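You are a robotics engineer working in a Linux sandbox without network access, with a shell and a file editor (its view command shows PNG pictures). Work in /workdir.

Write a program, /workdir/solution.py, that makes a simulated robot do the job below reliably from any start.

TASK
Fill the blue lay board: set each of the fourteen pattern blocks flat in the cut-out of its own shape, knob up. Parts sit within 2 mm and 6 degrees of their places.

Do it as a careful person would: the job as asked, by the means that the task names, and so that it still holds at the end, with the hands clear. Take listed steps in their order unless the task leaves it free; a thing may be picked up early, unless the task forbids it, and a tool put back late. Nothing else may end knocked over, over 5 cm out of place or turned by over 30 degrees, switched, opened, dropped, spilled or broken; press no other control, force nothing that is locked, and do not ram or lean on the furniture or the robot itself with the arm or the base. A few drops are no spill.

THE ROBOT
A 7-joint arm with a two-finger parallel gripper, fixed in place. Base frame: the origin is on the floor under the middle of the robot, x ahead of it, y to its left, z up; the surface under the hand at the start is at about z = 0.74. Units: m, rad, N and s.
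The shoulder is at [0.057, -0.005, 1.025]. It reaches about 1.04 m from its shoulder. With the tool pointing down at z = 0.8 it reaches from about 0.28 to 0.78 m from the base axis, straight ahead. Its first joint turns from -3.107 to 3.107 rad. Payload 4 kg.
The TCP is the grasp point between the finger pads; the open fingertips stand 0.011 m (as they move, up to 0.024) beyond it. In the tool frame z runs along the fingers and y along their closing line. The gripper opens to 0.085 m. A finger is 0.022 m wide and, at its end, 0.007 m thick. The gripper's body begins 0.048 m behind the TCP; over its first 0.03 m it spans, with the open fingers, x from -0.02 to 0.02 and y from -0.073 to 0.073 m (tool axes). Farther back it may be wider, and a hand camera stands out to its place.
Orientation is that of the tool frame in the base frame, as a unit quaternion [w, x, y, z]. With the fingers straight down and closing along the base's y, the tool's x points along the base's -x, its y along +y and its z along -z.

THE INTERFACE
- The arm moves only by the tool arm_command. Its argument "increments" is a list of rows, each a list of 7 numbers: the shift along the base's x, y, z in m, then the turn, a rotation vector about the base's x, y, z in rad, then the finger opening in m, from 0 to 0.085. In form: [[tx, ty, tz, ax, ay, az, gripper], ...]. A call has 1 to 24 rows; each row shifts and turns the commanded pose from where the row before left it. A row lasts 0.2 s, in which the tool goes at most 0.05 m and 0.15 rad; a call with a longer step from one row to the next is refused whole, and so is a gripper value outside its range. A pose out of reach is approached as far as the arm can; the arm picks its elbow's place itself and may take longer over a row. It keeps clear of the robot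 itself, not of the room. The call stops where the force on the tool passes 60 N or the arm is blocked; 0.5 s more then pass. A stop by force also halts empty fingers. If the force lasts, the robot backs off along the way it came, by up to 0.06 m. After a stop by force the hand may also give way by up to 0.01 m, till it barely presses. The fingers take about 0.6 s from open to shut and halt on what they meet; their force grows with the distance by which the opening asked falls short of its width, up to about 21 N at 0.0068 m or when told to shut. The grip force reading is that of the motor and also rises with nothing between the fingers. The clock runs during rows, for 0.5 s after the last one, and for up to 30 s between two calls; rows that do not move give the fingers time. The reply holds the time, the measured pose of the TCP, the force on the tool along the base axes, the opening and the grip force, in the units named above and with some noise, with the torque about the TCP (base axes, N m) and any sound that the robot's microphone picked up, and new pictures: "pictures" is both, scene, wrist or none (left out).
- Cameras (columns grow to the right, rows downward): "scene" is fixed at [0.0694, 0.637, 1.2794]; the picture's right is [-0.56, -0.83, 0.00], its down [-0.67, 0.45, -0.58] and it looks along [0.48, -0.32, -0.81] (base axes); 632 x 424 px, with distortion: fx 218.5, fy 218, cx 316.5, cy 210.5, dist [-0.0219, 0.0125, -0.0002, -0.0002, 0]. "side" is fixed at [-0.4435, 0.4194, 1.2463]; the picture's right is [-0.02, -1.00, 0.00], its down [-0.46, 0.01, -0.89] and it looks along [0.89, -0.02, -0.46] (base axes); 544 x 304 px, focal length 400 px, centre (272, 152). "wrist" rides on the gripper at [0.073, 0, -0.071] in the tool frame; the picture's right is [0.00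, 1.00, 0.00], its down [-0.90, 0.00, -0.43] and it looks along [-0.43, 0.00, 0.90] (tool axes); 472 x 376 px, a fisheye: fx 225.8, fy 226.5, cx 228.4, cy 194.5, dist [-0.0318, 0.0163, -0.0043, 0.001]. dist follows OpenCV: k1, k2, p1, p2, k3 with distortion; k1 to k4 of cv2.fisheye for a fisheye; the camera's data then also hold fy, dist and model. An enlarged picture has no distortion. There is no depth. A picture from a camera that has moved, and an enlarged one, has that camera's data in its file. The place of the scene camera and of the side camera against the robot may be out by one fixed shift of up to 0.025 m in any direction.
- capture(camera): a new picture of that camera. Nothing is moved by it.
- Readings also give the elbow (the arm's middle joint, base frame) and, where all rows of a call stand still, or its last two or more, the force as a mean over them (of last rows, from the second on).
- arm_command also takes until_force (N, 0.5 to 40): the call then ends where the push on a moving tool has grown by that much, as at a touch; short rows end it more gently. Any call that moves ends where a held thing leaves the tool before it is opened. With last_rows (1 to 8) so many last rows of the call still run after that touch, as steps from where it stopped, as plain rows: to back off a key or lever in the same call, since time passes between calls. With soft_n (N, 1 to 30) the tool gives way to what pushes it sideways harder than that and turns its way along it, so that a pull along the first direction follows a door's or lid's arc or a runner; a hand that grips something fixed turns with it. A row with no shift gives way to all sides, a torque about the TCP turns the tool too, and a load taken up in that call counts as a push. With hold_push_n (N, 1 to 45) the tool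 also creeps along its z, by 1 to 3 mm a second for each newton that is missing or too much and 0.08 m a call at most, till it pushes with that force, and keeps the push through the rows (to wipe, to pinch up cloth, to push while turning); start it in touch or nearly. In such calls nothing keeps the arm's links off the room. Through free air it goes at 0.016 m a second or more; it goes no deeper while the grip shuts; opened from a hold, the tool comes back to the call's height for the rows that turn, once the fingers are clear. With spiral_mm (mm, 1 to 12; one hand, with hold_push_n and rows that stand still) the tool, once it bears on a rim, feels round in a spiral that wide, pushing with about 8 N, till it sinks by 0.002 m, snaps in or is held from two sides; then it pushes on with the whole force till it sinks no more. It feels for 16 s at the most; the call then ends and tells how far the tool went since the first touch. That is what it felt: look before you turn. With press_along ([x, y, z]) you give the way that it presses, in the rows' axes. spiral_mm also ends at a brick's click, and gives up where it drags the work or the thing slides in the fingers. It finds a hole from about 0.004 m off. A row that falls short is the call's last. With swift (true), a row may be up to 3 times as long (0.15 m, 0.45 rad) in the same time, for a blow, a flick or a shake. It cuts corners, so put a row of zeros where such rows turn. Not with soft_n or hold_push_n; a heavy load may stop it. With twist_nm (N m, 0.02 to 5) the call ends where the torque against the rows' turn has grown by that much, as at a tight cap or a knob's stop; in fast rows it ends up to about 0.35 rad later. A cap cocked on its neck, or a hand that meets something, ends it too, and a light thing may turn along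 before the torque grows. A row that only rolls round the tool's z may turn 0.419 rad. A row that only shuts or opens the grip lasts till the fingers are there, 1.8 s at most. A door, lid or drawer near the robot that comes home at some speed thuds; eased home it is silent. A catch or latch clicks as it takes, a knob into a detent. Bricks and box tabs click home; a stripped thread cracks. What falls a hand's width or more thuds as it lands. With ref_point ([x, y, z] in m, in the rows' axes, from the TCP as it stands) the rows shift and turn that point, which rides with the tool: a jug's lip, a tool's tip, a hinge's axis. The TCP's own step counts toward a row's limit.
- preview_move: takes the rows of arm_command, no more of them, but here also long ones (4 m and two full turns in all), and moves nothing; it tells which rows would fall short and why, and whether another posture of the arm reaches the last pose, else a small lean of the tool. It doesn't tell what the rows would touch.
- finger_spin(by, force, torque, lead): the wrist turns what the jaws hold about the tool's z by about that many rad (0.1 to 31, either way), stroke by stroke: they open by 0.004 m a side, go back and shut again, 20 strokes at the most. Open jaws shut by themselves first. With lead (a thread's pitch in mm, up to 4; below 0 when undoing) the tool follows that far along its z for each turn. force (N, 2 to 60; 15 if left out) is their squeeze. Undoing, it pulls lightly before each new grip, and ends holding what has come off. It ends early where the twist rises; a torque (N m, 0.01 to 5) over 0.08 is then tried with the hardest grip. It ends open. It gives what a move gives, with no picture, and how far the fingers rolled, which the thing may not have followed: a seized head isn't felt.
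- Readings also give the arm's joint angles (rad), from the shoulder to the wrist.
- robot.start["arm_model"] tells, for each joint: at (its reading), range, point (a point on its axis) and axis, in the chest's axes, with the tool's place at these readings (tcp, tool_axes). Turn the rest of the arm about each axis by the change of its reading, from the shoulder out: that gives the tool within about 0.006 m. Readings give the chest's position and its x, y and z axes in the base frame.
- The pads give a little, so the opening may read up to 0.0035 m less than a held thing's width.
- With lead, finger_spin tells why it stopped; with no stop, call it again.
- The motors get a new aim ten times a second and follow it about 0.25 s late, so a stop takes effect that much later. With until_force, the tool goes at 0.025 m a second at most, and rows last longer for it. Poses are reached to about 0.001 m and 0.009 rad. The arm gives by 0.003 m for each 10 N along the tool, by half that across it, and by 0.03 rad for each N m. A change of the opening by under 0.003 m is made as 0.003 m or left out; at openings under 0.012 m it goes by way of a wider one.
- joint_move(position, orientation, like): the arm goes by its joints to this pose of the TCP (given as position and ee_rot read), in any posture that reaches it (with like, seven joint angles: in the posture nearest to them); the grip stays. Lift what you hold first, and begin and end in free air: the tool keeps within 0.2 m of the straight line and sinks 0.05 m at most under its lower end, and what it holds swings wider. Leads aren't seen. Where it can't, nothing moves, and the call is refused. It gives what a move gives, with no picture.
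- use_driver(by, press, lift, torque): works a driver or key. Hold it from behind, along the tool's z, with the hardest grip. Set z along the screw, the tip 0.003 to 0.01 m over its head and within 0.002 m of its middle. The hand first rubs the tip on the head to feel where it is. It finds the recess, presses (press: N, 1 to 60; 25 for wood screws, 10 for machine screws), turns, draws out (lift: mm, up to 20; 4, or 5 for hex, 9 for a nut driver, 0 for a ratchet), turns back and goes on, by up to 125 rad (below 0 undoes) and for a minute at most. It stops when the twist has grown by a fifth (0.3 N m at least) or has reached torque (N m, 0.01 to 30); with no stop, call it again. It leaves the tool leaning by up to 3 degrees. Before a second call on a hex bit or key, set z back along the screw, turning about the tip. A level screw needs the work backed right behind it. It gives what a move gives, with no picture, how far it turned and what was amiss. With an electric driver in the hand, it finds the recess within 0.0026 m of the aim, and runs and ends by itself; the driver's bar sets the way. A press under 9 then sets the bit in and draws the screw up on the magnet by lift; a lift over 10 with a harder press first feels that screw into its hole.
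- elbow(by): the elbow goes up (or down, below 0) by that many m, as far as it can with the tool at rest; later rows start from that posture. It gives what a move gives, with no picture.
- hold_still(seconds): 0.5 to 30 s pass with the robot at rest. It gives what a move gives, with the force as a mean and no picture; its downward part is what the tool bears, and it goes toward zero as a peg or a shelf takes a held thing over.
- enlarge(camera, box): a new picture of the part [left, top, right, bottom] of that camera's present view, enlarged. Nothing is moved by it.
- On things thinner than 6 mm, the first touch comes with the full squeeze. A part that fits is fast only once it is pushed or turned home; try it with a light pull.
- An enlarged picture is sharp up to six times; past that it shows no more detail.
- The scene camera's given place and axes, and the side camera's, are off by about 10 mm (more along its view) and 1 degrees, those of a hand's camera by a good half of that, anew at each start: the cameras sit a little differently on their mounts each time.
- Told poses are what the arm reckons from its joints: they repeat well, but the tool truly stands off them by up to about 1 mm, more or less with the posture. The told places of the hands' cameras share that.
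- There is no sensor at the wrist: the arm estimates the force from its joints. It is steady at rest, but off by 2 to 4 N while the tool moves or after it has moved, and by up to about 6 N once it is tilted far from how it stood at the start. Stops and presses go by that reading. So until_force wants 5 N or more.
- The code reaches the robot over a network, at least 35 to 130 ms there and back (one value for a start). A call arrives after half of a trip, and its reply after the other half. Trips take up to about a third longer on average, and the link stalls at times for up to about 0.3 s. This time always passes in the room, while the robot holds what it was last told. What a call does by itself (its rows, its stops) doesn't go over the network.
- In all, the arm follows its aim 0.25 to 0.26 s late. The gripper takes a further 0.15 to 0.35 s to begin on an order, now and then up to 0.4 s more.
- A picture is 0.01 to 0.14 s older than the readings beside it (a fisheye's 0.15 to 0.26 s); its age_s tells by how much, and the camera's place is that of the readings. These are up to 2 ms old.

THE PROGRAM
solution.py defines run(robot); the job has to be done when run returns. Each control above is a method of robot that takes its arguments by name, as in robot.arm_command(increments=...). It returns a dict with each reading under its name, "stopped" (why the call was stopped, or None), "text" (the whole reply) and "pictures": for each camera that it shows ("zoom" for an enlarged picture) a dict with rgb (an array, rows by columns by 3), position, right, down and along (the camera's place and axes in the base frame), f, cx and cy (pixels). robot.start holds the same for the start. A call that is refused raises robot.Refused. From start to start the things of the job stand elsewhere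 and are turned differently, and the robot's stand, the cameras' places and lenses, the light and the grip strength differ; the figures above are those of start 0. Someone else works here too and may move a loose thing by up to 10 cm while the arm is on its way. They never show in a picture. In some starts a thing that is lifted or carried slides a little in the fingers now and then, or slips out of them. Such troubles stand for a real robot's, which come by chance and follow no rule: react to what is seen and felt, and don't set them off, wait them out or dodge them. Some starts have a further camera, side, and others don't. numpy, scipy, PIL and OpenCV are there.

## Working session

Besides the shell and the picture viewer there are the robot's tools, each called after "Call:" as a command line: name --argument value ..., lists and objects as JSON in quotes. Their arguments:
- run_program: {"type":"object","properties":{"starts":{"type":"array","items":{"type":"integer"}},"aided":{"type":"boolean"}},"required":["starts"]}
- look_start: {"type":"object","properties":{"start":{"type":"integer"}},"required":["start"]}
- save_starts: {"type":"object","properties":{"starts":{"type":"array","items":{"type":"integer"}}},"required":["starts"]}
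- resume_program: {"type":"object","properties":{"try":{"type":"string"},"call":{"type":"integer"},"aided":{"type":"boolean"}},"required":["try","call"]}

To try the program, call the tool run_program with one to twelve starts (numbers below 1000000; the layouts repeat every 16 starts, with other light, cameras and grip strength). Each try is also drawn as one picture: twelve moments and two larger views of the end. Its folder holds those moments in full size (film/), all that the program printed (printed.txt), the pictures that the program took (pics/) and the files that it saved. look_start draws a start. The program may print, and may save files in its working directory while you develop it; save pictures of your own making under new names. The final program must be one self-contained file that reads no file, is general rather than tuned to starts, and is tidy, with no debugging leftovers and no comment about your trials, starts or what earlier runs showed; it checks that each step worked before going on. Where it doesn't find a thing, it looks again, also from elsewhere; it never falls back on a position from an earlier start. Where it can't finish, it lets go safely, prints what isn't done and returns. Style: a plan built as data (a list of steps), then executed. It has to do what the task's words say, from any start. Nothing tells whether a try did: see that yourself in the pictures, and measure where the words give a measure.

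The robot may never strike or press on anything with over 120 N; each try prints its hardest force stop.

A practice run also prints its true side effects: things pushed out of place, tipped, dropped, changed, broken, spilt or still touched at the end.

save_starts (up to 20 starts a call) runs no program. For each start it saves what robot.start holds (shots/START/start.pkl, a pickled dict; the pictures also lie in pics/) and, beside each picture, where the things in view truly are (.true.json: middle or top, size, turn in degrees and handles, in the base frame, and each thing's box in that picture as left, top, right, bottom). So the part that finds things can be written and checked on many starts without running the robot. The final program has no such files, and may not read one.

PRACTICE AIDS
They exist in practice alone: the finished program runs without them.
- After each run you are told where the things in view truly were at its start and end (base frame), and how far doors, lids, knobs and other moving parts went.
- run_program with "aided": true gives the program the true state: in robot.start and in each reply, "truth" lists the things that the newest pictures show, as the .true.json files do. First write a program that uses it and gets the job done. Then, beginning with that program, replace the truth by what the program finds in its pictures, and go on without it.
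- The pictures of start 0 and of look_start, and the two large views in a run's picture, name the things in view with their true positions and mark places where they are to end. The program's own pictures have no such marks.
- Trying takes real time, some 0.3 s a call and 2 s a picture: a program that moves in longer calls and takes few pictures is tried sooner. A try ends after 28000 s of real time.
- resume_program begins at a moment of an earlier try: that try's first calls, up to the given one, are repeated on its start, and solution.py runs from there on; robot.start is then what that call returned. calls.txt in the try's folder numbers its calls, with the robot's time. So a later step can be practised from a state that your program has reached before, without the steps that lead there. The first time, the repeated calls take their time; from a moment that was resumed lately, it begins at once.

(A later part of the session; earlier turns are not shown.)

Call:
run_program --starts '[7008,7009,7010,7011,7012,7013,7014,7015]'

```text
start 7008: the program ran to its end; ended at 557 s after 465 calls; force stops 0; side effects: none; picture: runs/049_start7008/film.png
truly, at the start (base frame, m): skirt block middle [0.584, 0.226, 0.753], turned -50.0 degrees; skirt block middle [0.096, 0.44, 0.753], turned 132.0 degrees; bodice block middle [0.346, 0.154, 0.753], turned -136.0 degrees; bodice block middle [0.268, 0.705, 0.753], turned -60.0 degrees; bodice block middle [0.41, 0.583, 0.753], turned 31.0 degrees; bodice block middle [0.639, -0.048, 0.753], turned -58.0 degrees; sleeve block middle [0.119, 0.643, 0.753], turned 92.0 degrees; sleeve block middle [0.734, 0.155, 0.753], turned -30.0 degrees; yoke block middle [0.198, 0.518, 0.753], turned 168.0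 degrees; collar block middle [0.619, 0.378, 0.753], turned 32.0 degrees; facing block middle [0.149, 0.345, 0.753], turned -25.0 degrees; pocket block middle [0.538, 0.067, 0.753], turned 176.0 degrees; cuff block middle [0.493, 0.01, 0.753], turned -94.0 degrees; cuff block middle [0.244, 0.585, 0.753], turned -99.0 degrees; lay board middle [0.37, 0.373, 0.749], turned -45.0 degrees
truly, at the end (base frame, m): skirt block middle [0.257, 0.427, 0.767], turned -45.0 degrees; skirt block middle [0.302, 0.381, 0.767], turned 135.0 degrees; bodice block middle [0.326, 0.51, 0.767], turned -45.0 degrees; bodice block middle [0.369, 0.468, 0.767], turned -45.0 degrees; bodice block middle [0.411, 0.427, 0.767], turned -45.0 degrees; bodice block middle [0.451, 0.385, 0.767], turned -45.0 degrees; sleeve block middle [0.485, 0.321, 0.767], turned -45.0 degrees; sleeve block middle [0.378, 0.352, 0.767], turned -45.0 degrees; yoke block middle [0.519, 0.354, 0.767], turned -45.0 degrees; collar block middle [0.345, 0.318, 0.767], turned -46.0 degrees; facing block middle [0.424, 0.303, 0.767], turned -45.0 degrees; pocket block middle [0.459, 0.269, 0.767], turned -45.0 degrees; cuff block middle [0.401, 0.263, 0.767], turned -45.0 degrees; cuff block middle [0.311, 0.301, 0.767], turned -45.0 degrees; lay board middle [0.37, 0.373, 0.749], turned -45.0 degrees
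All 14 blocks lie in their cut-outs.

start 7009: the program ran to its end; ended at 466 s after 425 calls; force stops 0; side effects: none; picture: runs/049_start7009/film.png
truly, at the start (base frame, m): skirt block middle [0.585, -0.469, 0.753], turned -101.0 degrees; skirt block middle [0.644, 0.461, 0.753], turned -147.0 degrees; bodice block middle [0.356, -0.323, 0.753], turned 151.0 degrees; bodice block middle [0.499, 0.375, 0.753], turned -110.0 degrees; bodice block middle [0.531, 0.27, 0.753], turned -117.0 degrees; bodice block middle [0.406, -0.212, 0.753], turned 98.0 degrees; sleeve block middle [0.397, 0.268, 0.753], turned -177.0 degrees; sleeve block middle [0.66, -0.357, 0.753], turned -146.0 degrees; yoke block middle [0.454, 0.495, 0.753], turned 8.0 degrees; collar block middle [0.56, -0.29, 0.753], turned -53.0 degrees; facing block middle [0.371, 0.419, 0.753], turned 105.0 degrees; pocket block middle [0.447, -0.385, 0.753], turned 3.0 degrees; cuff block middle [0.63, -0.253, 0.753], turned -113.0 degrees; cuff block middle [0.305, 0.228, 0.753], turned -115.0 degrees
truly, at the end (base frame, m): skirt block middle [0.484, 0.121, 0.767], turned -90.0 degrees; skirt block middle [0.483, 0.057, 0.767], turned 90.0 degrees; bodice block middle [0.592, 0.13, 0.767], turned -90.0 degrees; bodice block middle [0.591, 0.071, 0.767], turned -90.0 degrees; bodice block middle [0.592, 0.012, 0.767], turned -90.0 degrees; bodice block middle [0.592, -0.046, 0.767], turned -90.0 degrees; sleeve block middle [0.516, -0.019, 0.767], turned -90.0 degrees; sleeve block middle [0.57, -0.116, 0.767], turned -90.0 degrees; yoke block middle [0.617, -0.116, 0.767], turned -90.0 degrees; collar block middle [0.469, -0.019, 0.767], turned -90.0 degrees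; facing block middle [0.514, -0.085, 0.767], turned -90.0 degrees; pocket block middle [0.516, -0.133, 0.767], turned -90.0 degrees; cuff block middle [0.434, -0.007, 0.767], turned -90.0 degrees; cuff block middle [0.47, -0.098, 0.767], turned -90.0 degrees; lay board middle [0.525, 0.002, 0.749], turned -90.0 degrees
All 14 blocks lie in their cut-outs.

start 7010: the program ran to its end; ended at 587 s after 513 calls; force stops 0; side effects: none; picture: runs/049_start7010/film.png
truly, at the start (base frame, m): skirt block middle [0.499, -0.234, 0.753], turned 97.0 degrees; skirt block middle [0.412, 0.355, 0.753], turned -5.0 degrees; bodice block middle [0.364, -0.273, 0.753], turned -8.0 degrees; bodice block middle [0.642, 0.492, 0.753], turned 49.0 degrees; bodice block middle [0.68, 0.319, 0.753], turned -1.0 degrees; bodice block middle [0.551, -0.373, 0.753], turned -21.0 degrees; sleeve block middle [0.477, 0.482, 0.753], turned -115.0 degrees; sleeve block middle [0.638, -0.219, 0.753], turned -109.0 degrees; yoke block middle [0.56, 0.329, 0.753], turned 8.0 degrees; collar block middle [0.363, -0.196, 0.753], turned 5.0 degrees; facing block middle [0.695, 0.214, 0.753], turned -17.0 degrees; pocket block middle [0.664, -0.34, 0.753], turned 70.0 degrees; cuff block middle [0.711, -0.124, 0.753], turned -114.0 degrees; cuff block middle [0.332, 0.387, 0.753], turned -84.0 degrees
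truly, at the end (base frame, m): skirt block middle [0.484, 0.171, 0.767], turned -90.0 degrees; skirt block middle [0.483, 0.106, 0.767], turned 90.0 degrees; bodice block middle [0.591, 0.18, 0.767], turned -90.0 degrees; bodice block middle [0.591, 0.121, 0.767], turned -90.0 degrees; bodice block middle [0.592, 0.061, 0.767], turned -90.0 degrees; bodice block middle [0.592, 0.003, 0.767], turned -90.0 degrees; sleeve block middle [0.517, 0.031, 0.767], turned -90.0 degrees; sleeve block middle [0.57, -0.066, 0.767], turned -90.0 degrees; yoke block middle [0.617, -0.067, 0.767], turned -90.0 degrees; collar block middle [0.469, 0.031, 0.767], turned -90.0 degrees; facing block middle [0.514, -0.035, 0.767], turned -91.0 degrees; pocket block middle [0.516, -0.084, 0.767], turned -90.0 degrees; cuff block middle [0.433, 0.042, 0.767], turned -90.0 degrees; cuff block middle [0.47, -0.048, 0.767], turned -90.0 degrees; lay board middle [0.525, 0.052, 0.749], turned -90.0 degrees
All 14 blocks lie in their cut-outs.

start 7011: the program ran to its end; ended at 620 s after 532 calls; force stops 0; side effects: none; picture: runs/049_start7011/film.png
truly, at the start (base frame, m): skirt block middle [0.621, -0.288, 0.753], turned 131.0 degrees; skirt block middle [0.347, 0.218, 0.753], turned 70.0 degrees; bodice block middle [0.5, -0.57, 0.753], turned 21.0 degrees; bodice block middle [0.611, 0.353, 0.753], turned -114.0 degrees; bodice block middle [0.661, -0.054, 0.753], turned -57.0 degrees; bodice block middle [0.46, -0.312, 0.753], turned 104.0 degrees; sleeve block middle [0.445, 0.326, 0.753], turned -158.0 degrees; sleeve block middle [0.424, -0.437, 0.753], turned 87.0 degrees; yoke block middle [0.452, 0.218, 0.753], turned -92.0 degrees; collar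 block middle [0.629, -0.415, 0.753], turned 148.0 degrees; facing block middle [0.555, 0.249, 0.753], turned -159.0 degrees; pocket block middle [0.537, -0.399, 0.753], turned 32.0 degrees; cuff block middle [0.311, -0.264, 0.753], turned -132.0 degrees; cuff block middle [0.326, 0.403, 0.753], turned -48.0 degrees; lay board middle [0.475, -0.048, 0.749], turned -90.0 degrees
truly, at the end (base frame, m): skirt block middle [0.434, 0.071, 0.767], turned -90.0 degrees; skirt block middle [0.433, 0.006, 0.767], turned 90.0 degrees; bodice block middle [0.541, 0.08, 0.767], turned -90.0 degrees; bodice block middle [0.541, 0.02, 0.767], turned -90.0 degrees; bodice block middle [0.542, -0.039, 0.767], turned -90.0 degrees; bodice block middle [0.542, -0.097, 0.767], turned -90.0 degrees; sleeve block middle [0.466, -0.069, 0.767], turned -90.0 degrees; sleeve block middle [0.52, -0.167, 0.767], turned -90.0 degrees; yoke block middle [0.567, -0.167, 0.767], turned -90.0 degrees; collar block middle [0.418, -0.069, 0.767], turned -90.0 degrees; facing block middle [0.465, -0.135, 0.767], turned -91.0 degrees; pocket block middle [0.465, -0.183, 0.767], turned -90.0 degrees; cuff block middle [0.419, -0.148, 0.767], turned -90.0 degrees; cuff block middle [0.384, -0.057, 0.767], turned -90.0 degrees; lay board middle [0.475, -0.048, 0.749], turned -90.0 degrees
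insert: a block slipped out of the fingers
All 14 blocks lie in their cut-outs.

start 7012: the program ran to its end; ended at 525 s after 469 calls; force stops 0; side effects: none; picture: runs/049_start7012/film.png
truly, at the start (base frame, m): skirt block middle [0.716, 0.247, 0.753], turned 99.0 degrees; skirt block middle [0.182, 0.497, 0.753], turned 42.0 degrees; bodice block middle [0.595, 0.183, 0.753], turned 6.0 degrees; bodice block middle [0.193, 0.664, 0.753], turned 95.0 degrees; bodice block middle [0.158, 0.784, 0.753], turned 84.0 degrees; bodice block middle [0.586, 0.057, 0.753], turned -143.0 degrees; sleeve block middle [0.028, 0.565, 0.753], turned 54.0 degrees; sleeve block middle [0.692, 0.079, 0.753], turned 99.0 degrees; yoke block middle [0.079, 0.474, 0.753], turned 104.0 degrees; collar block middle [0.34, 0.218, 0.753], turned 51.0 degrees; facing block middle [0.294, 0.566, 0.753], turned -16.0 degrees; pocket block middle [0.807, 0.093, 0.753], turned 5.0 degrees; cuff block middle [0.652, -0.045, 0.753], turned -76.0 degrees; cuff block middle [0.075, 0.652, 0.753], turned 127.0 degrees; lay board middle [0.441, 0.373, 0.749], turned -45.0 degrees
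truly, at the end (base frame, m): skirt block middle [0.328, 0.428, 0.767], turned -45.0 degrees; skirt block middle [0.373, 0.381, 0.767], turned 135.0 degrees; bodice block middle [0.397, 0.51, 0.767], turned -45.0 degrees; bodice block middle [0.44, 0.468, 0.767], turned -45.0 degrees; bodice block middle [0.482, 0.426, 0.767], turned -45.0 degrees; bodice block middle [0.522, 0.386, 0.767], turned -45.0 degrees; sleeve block middle [0.449, 0.352, 0.767], turned -45.0 degrees; sleeve block middle [0.556, 0.321, 0.767], turned -45.0 degrees; yoke block middle [0.59, 0.354, 0.767], turned -45.0 degrees; collar block middle [0.416, 0.318, 0.767], turned -45.0 degrees; facing block middle [0.495, 0.303, 0.767], turned -45.0 degrees; pocket block middle [0.53, 0.269, 0.767], turned -45.0 degrees; cuff block middle [0.472, 0.262, 0.767], turned -45.0 degrees; cuff block middle [0.383, 0.3, 0.767], turned -45.0 degrees; lay board middle [0.441, 0.373, 0.749], turned -45.0 degrees
All 14 blocks lie in their cut-outs.

start 7013: the program ran to its end; ended at 526 s after 463 calls; force stops 0; side effects: none; picture: runs/049_start7013/film.png
truly, at the start (base frame, m): skirt block middle [0.708, -0.262, 0.753], turned 131.0 degrees; skirt block middle [0.468, 0.229, 0.753], turned -96.0 degrees; bodice block middle [0.421, -0.473, 0.753], turned 110.0 degrees; bodice block middle [0.694, 0.318, 0.753], turned -8.0 degrees; bodice block middle [0.45, 0.355, 0.753], turned 147.0 degrees; bodice block middle [0.434, -0.252, 0.753], turned -145.0 degrees; sleeve block middle [0.421, 0.521, 0.753], turned -157.0 degrees; sleeve block middle [0.61, -0.463, 0.753], turned 8.0 degrees; yoke block middle [0.569, 0.463, 0.753], turned -92.0 degrees; collar block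 middle [0.401, -0.095, 0.753], turned 113.0 degrees; facing block middle [0.563, 0.351, 0.753], turned 5.0 degrees; pocket block middle [0.56, -0.226, 0.753], turned 22.0 degrees; cuff block middle [0.511, -0.365, 0.753], turned -165.0 degrees; cuff block middle [0.723, 0.454, 0.753], turned 2.0 degrees; lay board middle [0.575, 0.002, 0.749], turned -90.0 degrees
truly, at the end (base frame, m): skirt block middle [0.534, 0.121, 0.767], turned -90.0 degrees; skirt block middle [0.533, 0.056, 0.767], turned 90.0 degrees; bodice block middle [0.641, 0.131, 0.767], turned -90.0 degrees; bodice block middle [0.641, 0.071, 0.767], turned -90.0 degrees; bodice block middle [0.642, 0.011, 0.767], turned -90.0 degrees; bodice block middle [0.642, -0.046, 0.767], turned -90.0 degrees; sleeve block middle [0.567, -0.018, 0.767], turned -90.0 degrees; sleeve block middle [0.62, -0.117, 0.767], turned -90.0 degrees; yoke block middle [0.667, -0.116, 0.767], turned -90.0 degrees; collar block middle [0.518, -0.018, 0.767], turned -90.0 degrees; facing block middle [0.564, -0.085, 0.767], turned -89.0 degrees; pocket block middle [0.566, -0.134, 0.767], turned -89.0 degrees; cuff block middle [0.483, -0.008, 0.767], turned -90.0 degrees; cuff block middle [0.519, -0.097, 0.767], turned -90.0 degrees; lay board middle [0.575, 0.002, 0.749], turned -90.0 degrees
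All 14 blocks lie in their cut-outs.

start 7014: the program ran to its end; ended at 569 s after 495 calls; force stops 0; side effects: none; picture: runs/049_start7014/film.png
truly, at the start (base frame, m): skirt block middle [0.65, 0.245, 0.753], turned 100.0 degrees; skirt block middle [0.178, 0.309, 0.753], turned -121.0 degrees; bodice block middle [0.515, 0.021, 0.753], turned 84.0 degrees; bodice block middle [0.246, 0.672, 0.753], turned 130.0 degrees; bodice block middle [0.361, 0.636, 0.753], turned 27.0 degrees; bodice block middle [0.427, 0.09, 0.753], turned -1.0 degrees; sleeve block middle [0.139, 0.79, 0.753], turned 9.0 degrees; sleeve block middle [0.682, 0.042, 0.753], turned 19.0 degrees; yoke block middle [0.444, 0.545, 0.753], turned -142.0 degrees; collar block middle [0.535, 0.454, 0.753], turned 115.0 degrees; facing block middle [0.094, 0.597, 0.753], turned -17.0 degrees; pocket block middle [0.736, 0.176, 0.753], turned -16.0 degrees; cuff block middle [0.515, 0.177, 0.753], turned -109.0 degrees; cuff block middle [0.091, 0.693, 0.753], turned 145.0 degrees; lay board middle [0.37, 0.373, 0.749], turned -45.0 degrees
truly, at the end (base frame, m): skirt block middle [0.257, 0.428, 0.767], turned -45.0 degrees; skirt block middle [0.302, 0.381, 0.767], turned 135.0 degrees; bodice block middle [0.326, 0.51, 0.767], turned -45.0 degrees; bodice block middle [0.369, 0.468, 0.767], turned -45.0 degrees; bodice block middle [0.411, 0.426, 0.767], turned -45.0 degrees; bodice block middle [0.452, 0.385, 0.767], turned -45.0 degrees; sleeve block middle [0.486, 0.321, 0.767], turned -45.0 degrees; sleeve block middle [0.378, 0.352, 0.767], turned -45.0 degrees; yoke block middle [0.518, 0.354, 0.767], turned -45.0 degrees; collar block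 middle [0.344, 0.318, 0.767], turned -45.0 degrees; facing block middle [0.424, 0.303, 0.767], turned -45.0 degrees; pocket block middle [0.46, 0.269, 0.767], turned -45.0 degrees; cuff block middle [0.402, 0.262, 0.767], turned -45.0 degrees; cuff block middle [0.312, 0.3, 0.767], turned -45.0 degrees; lay board middle [0.37, 0.373, 0.749], turned -45.0 degrees
All 14 blocks lie in their cut-outs.

start 7015: the program ran to its end; ended at 542 s after 486 calls; force stops 0; side effects: none; picture: runs/049_start7015/film.png
truly, at the start (base frame, m): skirt block middle [0.712, -0.276, 0.753], turned 114.0 degrees; skirt block middle [0.516, 0.322, 0.753], turned -94.0 degrees; bodice block middle [0.484, -0.388, 0.753], turned -90.0 degrees; bodice block middle [0.465, 0.556, 0.753], turned -107.0 degrees; bodice block middle [0.649, 0.38, 0.753], turned -77.0 degrees; bodice block middle [0.447, -0.087, 0.753], turned 81.0 degrees; sleeve block middle [0.451, 0.195, 0.753], turned -128.0 degrees; sleeve block middle [0.603, -0.449, 0.753], turned 77.0 degrees; yoke block middle [0.779, 0.274, 0.753], turned -94.0 degrees; collar block middle [0.543, -0.306, 0.753], turned -93.0 degrees; facing block middle [0.455, 0.399, 0.753], turned 77.0 degrees; pocket block middle [0.447, -0.173, 0.753], turned -55.0 degrees; cuff block middle [0.706, -0.367, 0.753], turned 158.0 degrees; cuff block middle [0.752, 0.494, 0.753], turned -7.0 degrees; lay board middle [0.625, 0.052, 0.749], turned -90.0 degrees
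truly, at the end (base frame, m): skirt block middle [0.584, 0.172, 0.767], turned -90.0 degrees; skirt block middle [0.583, 0.107, 0.767], turned 90.0 degrees; bodice block middle [0.692, 0.18, 0.767], turned -90.0 degrees; bodice block middle [0.691, 0.12, 0.767], turned -90.0 degrees; bodice block middle [0.691, 0.061, 0.767], turned -90.0 degrees; bodice block middle [0.692, 0.003, 0.767], turned -90.0 degrees; sleeve block middle [0.616, 0.032, 0.767], turned -90.0 degrees; sleeve block middle [0.67, -0.067, 0.767], turned -91.0 degrees; yoke block middle [0.717, -0.066, 0.767], turned -90.0 degrees; collar block middle [0.569, 0.032, 0.767], turned -90.0 degrees; facing block middle [0.614, -0.035, 0.767], turned -89.0 degrees; pocket block middle [0.616, -0.084, 0.767], turned -90.0 degrees; cuff block middle [0.57, -0.048, 0.767], turned -90.0 degrees; cuff block middle [0.533, 0.042, 0.767], turned -90.0 degrees; lay board middle [0.625, 0.052, 0.749], turned -90.0 degrees
All 14 blocks lie in their cut-outs.
```

```bash
cd /workdir && for d in runs/048_start70* runs/049_start70*; do echo "== $d: $(tr '\n' '|' < $d/printed.txt)"; done; ls runs/049_start7011; md5sum solution.py final_solution.py; grep -nE "open\(|trace\(|truth|pickle|imwrite|imread|np\.load|start [0-9]|trial" solution.py | head
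cat > /tmp/chk.py <<'E'
import numpy as np
R={
7008:((.37,.373,-45),[(.257,.427),(.302,.381),(.326,.51),(.369,.468),(.411,.427),(.451,.385),(.485,.321),(.378,.352),(.519,.354),(.345,.318),(.424,.303),(.459,.269),(.401,.263),(.311,.301)]),
7009:((.525,.002,-90),[(.484,.121),(.483,.057),(.592,.13),(.591,.071),(.592,.012),(.592,-.046),(.516,-.019),(.57,-.116),(.617,-.116),(.469,-.019),(.514,-.085),(.516,-.133),(.434,-.007),(.47,-.098)]),
7010:((.525,.052,-90),[(.484,.171),(.483,.106),(.591,.18),(.591,.121),(.592,.061),(.592,.003),(.517,.031),(.57,-.066),(.617,-.067),(.469,.031),(.514,-.035),(.516,-.084),(.433,.042),(.47,-.048)]),
7011:((.475,-.048,-90),[(.434,.071),(.433,.006),(.541,.08),(.541,.02),(.542,-.039),(.542,-.097),(.466,-.069),(.52,-.167),(.567,-.167),(.418,-.069),(.465,-.135),(.465,-.183),(.419,-.148),(.384,-.057)]),
7012:((.441,.373,-45),[(.328,.428),(.373,.381),(.397,.51),(.44,.468),(.482,.426),(.522,.386),(.449,.352),(.556,.321),(.59,.354),(.416,.318),(.495,.303),(.53,.269),(.472,.262),(.383,.3)]),
7013:((.575,.002,-90),[(.534,.121),(.533,.056),(.641,.131),(.641,.071),(.642,.011),(.642,-.046),(.567,-.018),(.62,-.117),(.667,-.116),(.518,-.018),(.564,-.085),(.566,-.134),(.483,-.008),(.519,-.097)]),
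7014:((.37,.373,-45),[(.257,.428),(.302,.381),(.326,.51),(.369,.468),(.411,.426),(.452,.385),(.486,.321),(.378,.352),(.518,.354),(.344,.318),(.424,.303),(.46,.269),(.402,.262),(.312,.3)]),
7015:((.625,.052,-90),[(.584,.172),(.583,.107),(.692,.18),(.691,.12),(.691,.061),(.692,.003),(.616,.032),(.67,-.067),(.717,-.066),(.569,.032),(.614,-.035),(.616,-.084),(.57,-.048),(.533,.042)])}
L={}
for k,((x,y,a),p) in R.items():
    a=np.radians(a);c,s=np.cos(a),np.sin(a)
    L[k]=(np.array(p)-[x,y])@np.array([[c,-s],[s,c]])
ref=L[7009]
O={k:np.array([v[np.argmin(np.linalg.norm(v-r,axis=1))] for r in ref]) for k,v in L.items()}
m=np.mean(list(O.values()),axis=0)
for k,v in O.items(): print(k,'worst deviation from mean seat, mm: %.1f'%(1e3*np.linalg.norm(v-m,axis=1).max()))
E
python3 /tmp/chk.py
```

```text
== runs/048_start7000: pick: a block was moved|identify: no block where one was expected|All 14 blocks lie in their cut-outs.|
== runs/048_start7001: bring_over: a block slipped out of the fingers|identify: no block where one was expected|All 14 blocks lie in their cut-outs.|
== runs/048_start7002: pick: the fingers did not get hold of a block|identify: no block where one was expected|All 14 blocks lie in their cut-outs.|
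== runs/048_start7003: All 14 blocks lie in their cut-outs.|
== runs/048_start7004: identify: no block where one was expected|All 14 blocks lie in their cut-outs.|
== runs/048_start7005: All 14 blocks lie in their cut-outs.|
== runs/048_start7006: All 14 blocks lie in their cut-outs.|
== runs/048_start7007: bring_over: a block slipped out of the fingers|identify: no block where one was expected|All 14 blocks lie in their cut-outs.|
== runs/049_start7008: All 14 blocks lie in their cut-outs.|
== runs/049_start7009: All 14 blocks lie in their cut-outs.|
== runs/049_start7010: All 14 blocks lie in their cut-outs.|
== runs/049_start7011: insert: a block slipped out of the fingers|All 14 blocks lie in their cut-outs.|
== runs/049_start7012: All 14 blocks lie in their cut-outs.|
== runs/049_start7013: All 14 blocks lie in their cut-outs.|
== runs/049_start7014: All 14 blocks lie in their cut-outs.|
== runs/049_start7015: All 14 blocks lie in their cut-outs.|
calls.txt
film
film.png
pics
printed.txt
solution.py
360df05489f0c068f119bc33383370d6  solution.py
360df05489f0c068f119bc33383370d6  final_solution.py
7008 worst deviation from mean seat, mm: 1.1
7009 worst deviation from mean seat, mm: 1.3
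7010 worst deviation from mean seat, mm: 0.9
7011 worst deviation from mean seat, mm: 1.3
7012 worst deviation from mean seat, mm: 1.1
7013 worst deviation from mean seat, mm: 1.1
7014 worst deviation from mean seat, mm: 1.2
7015 worst deviation from mean seat, mm: 1.0
```

View /workdir/runs/049_start7011/film.png

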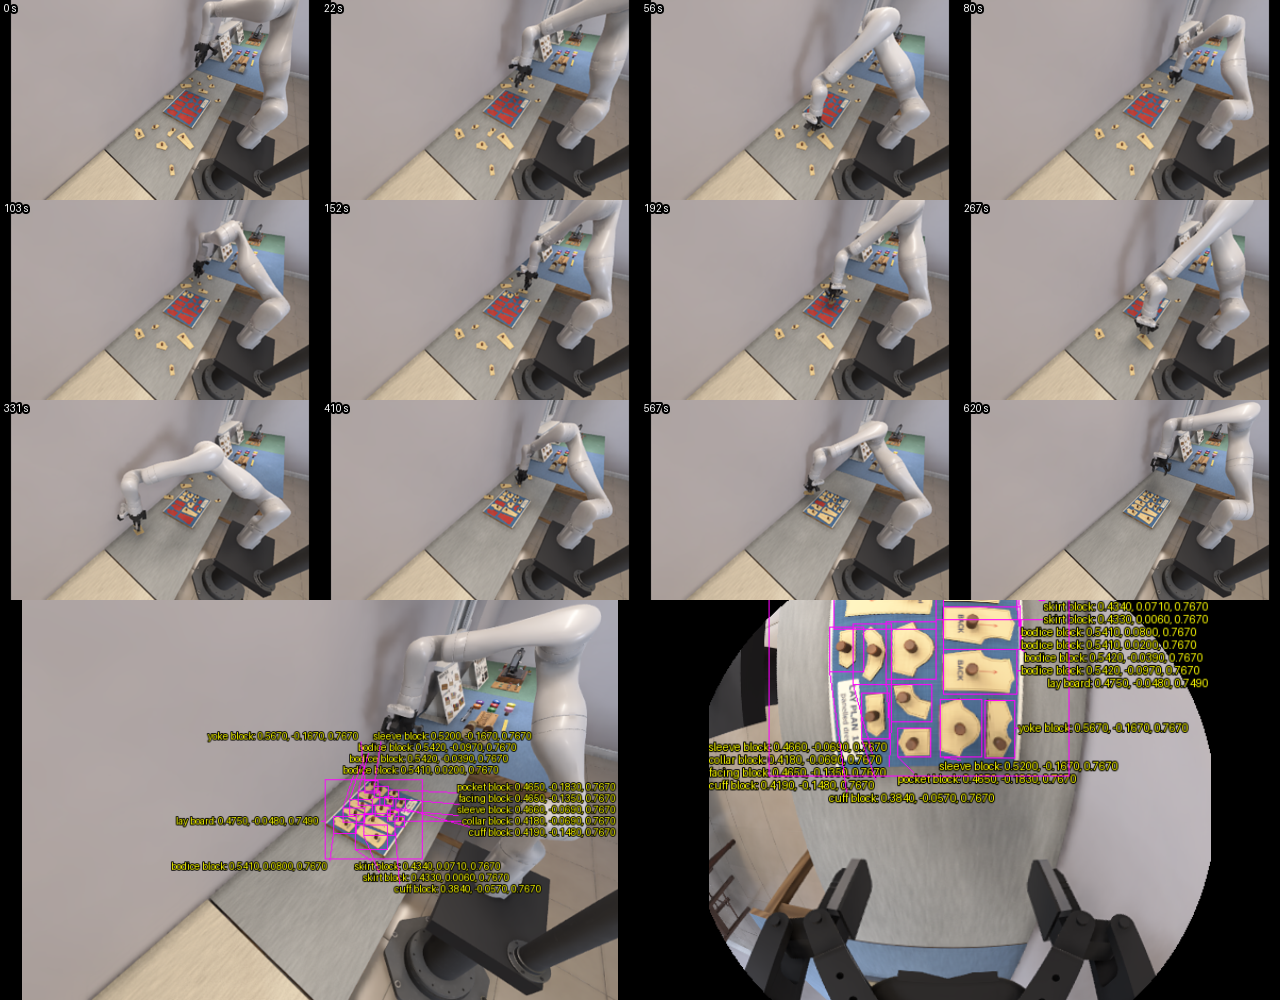

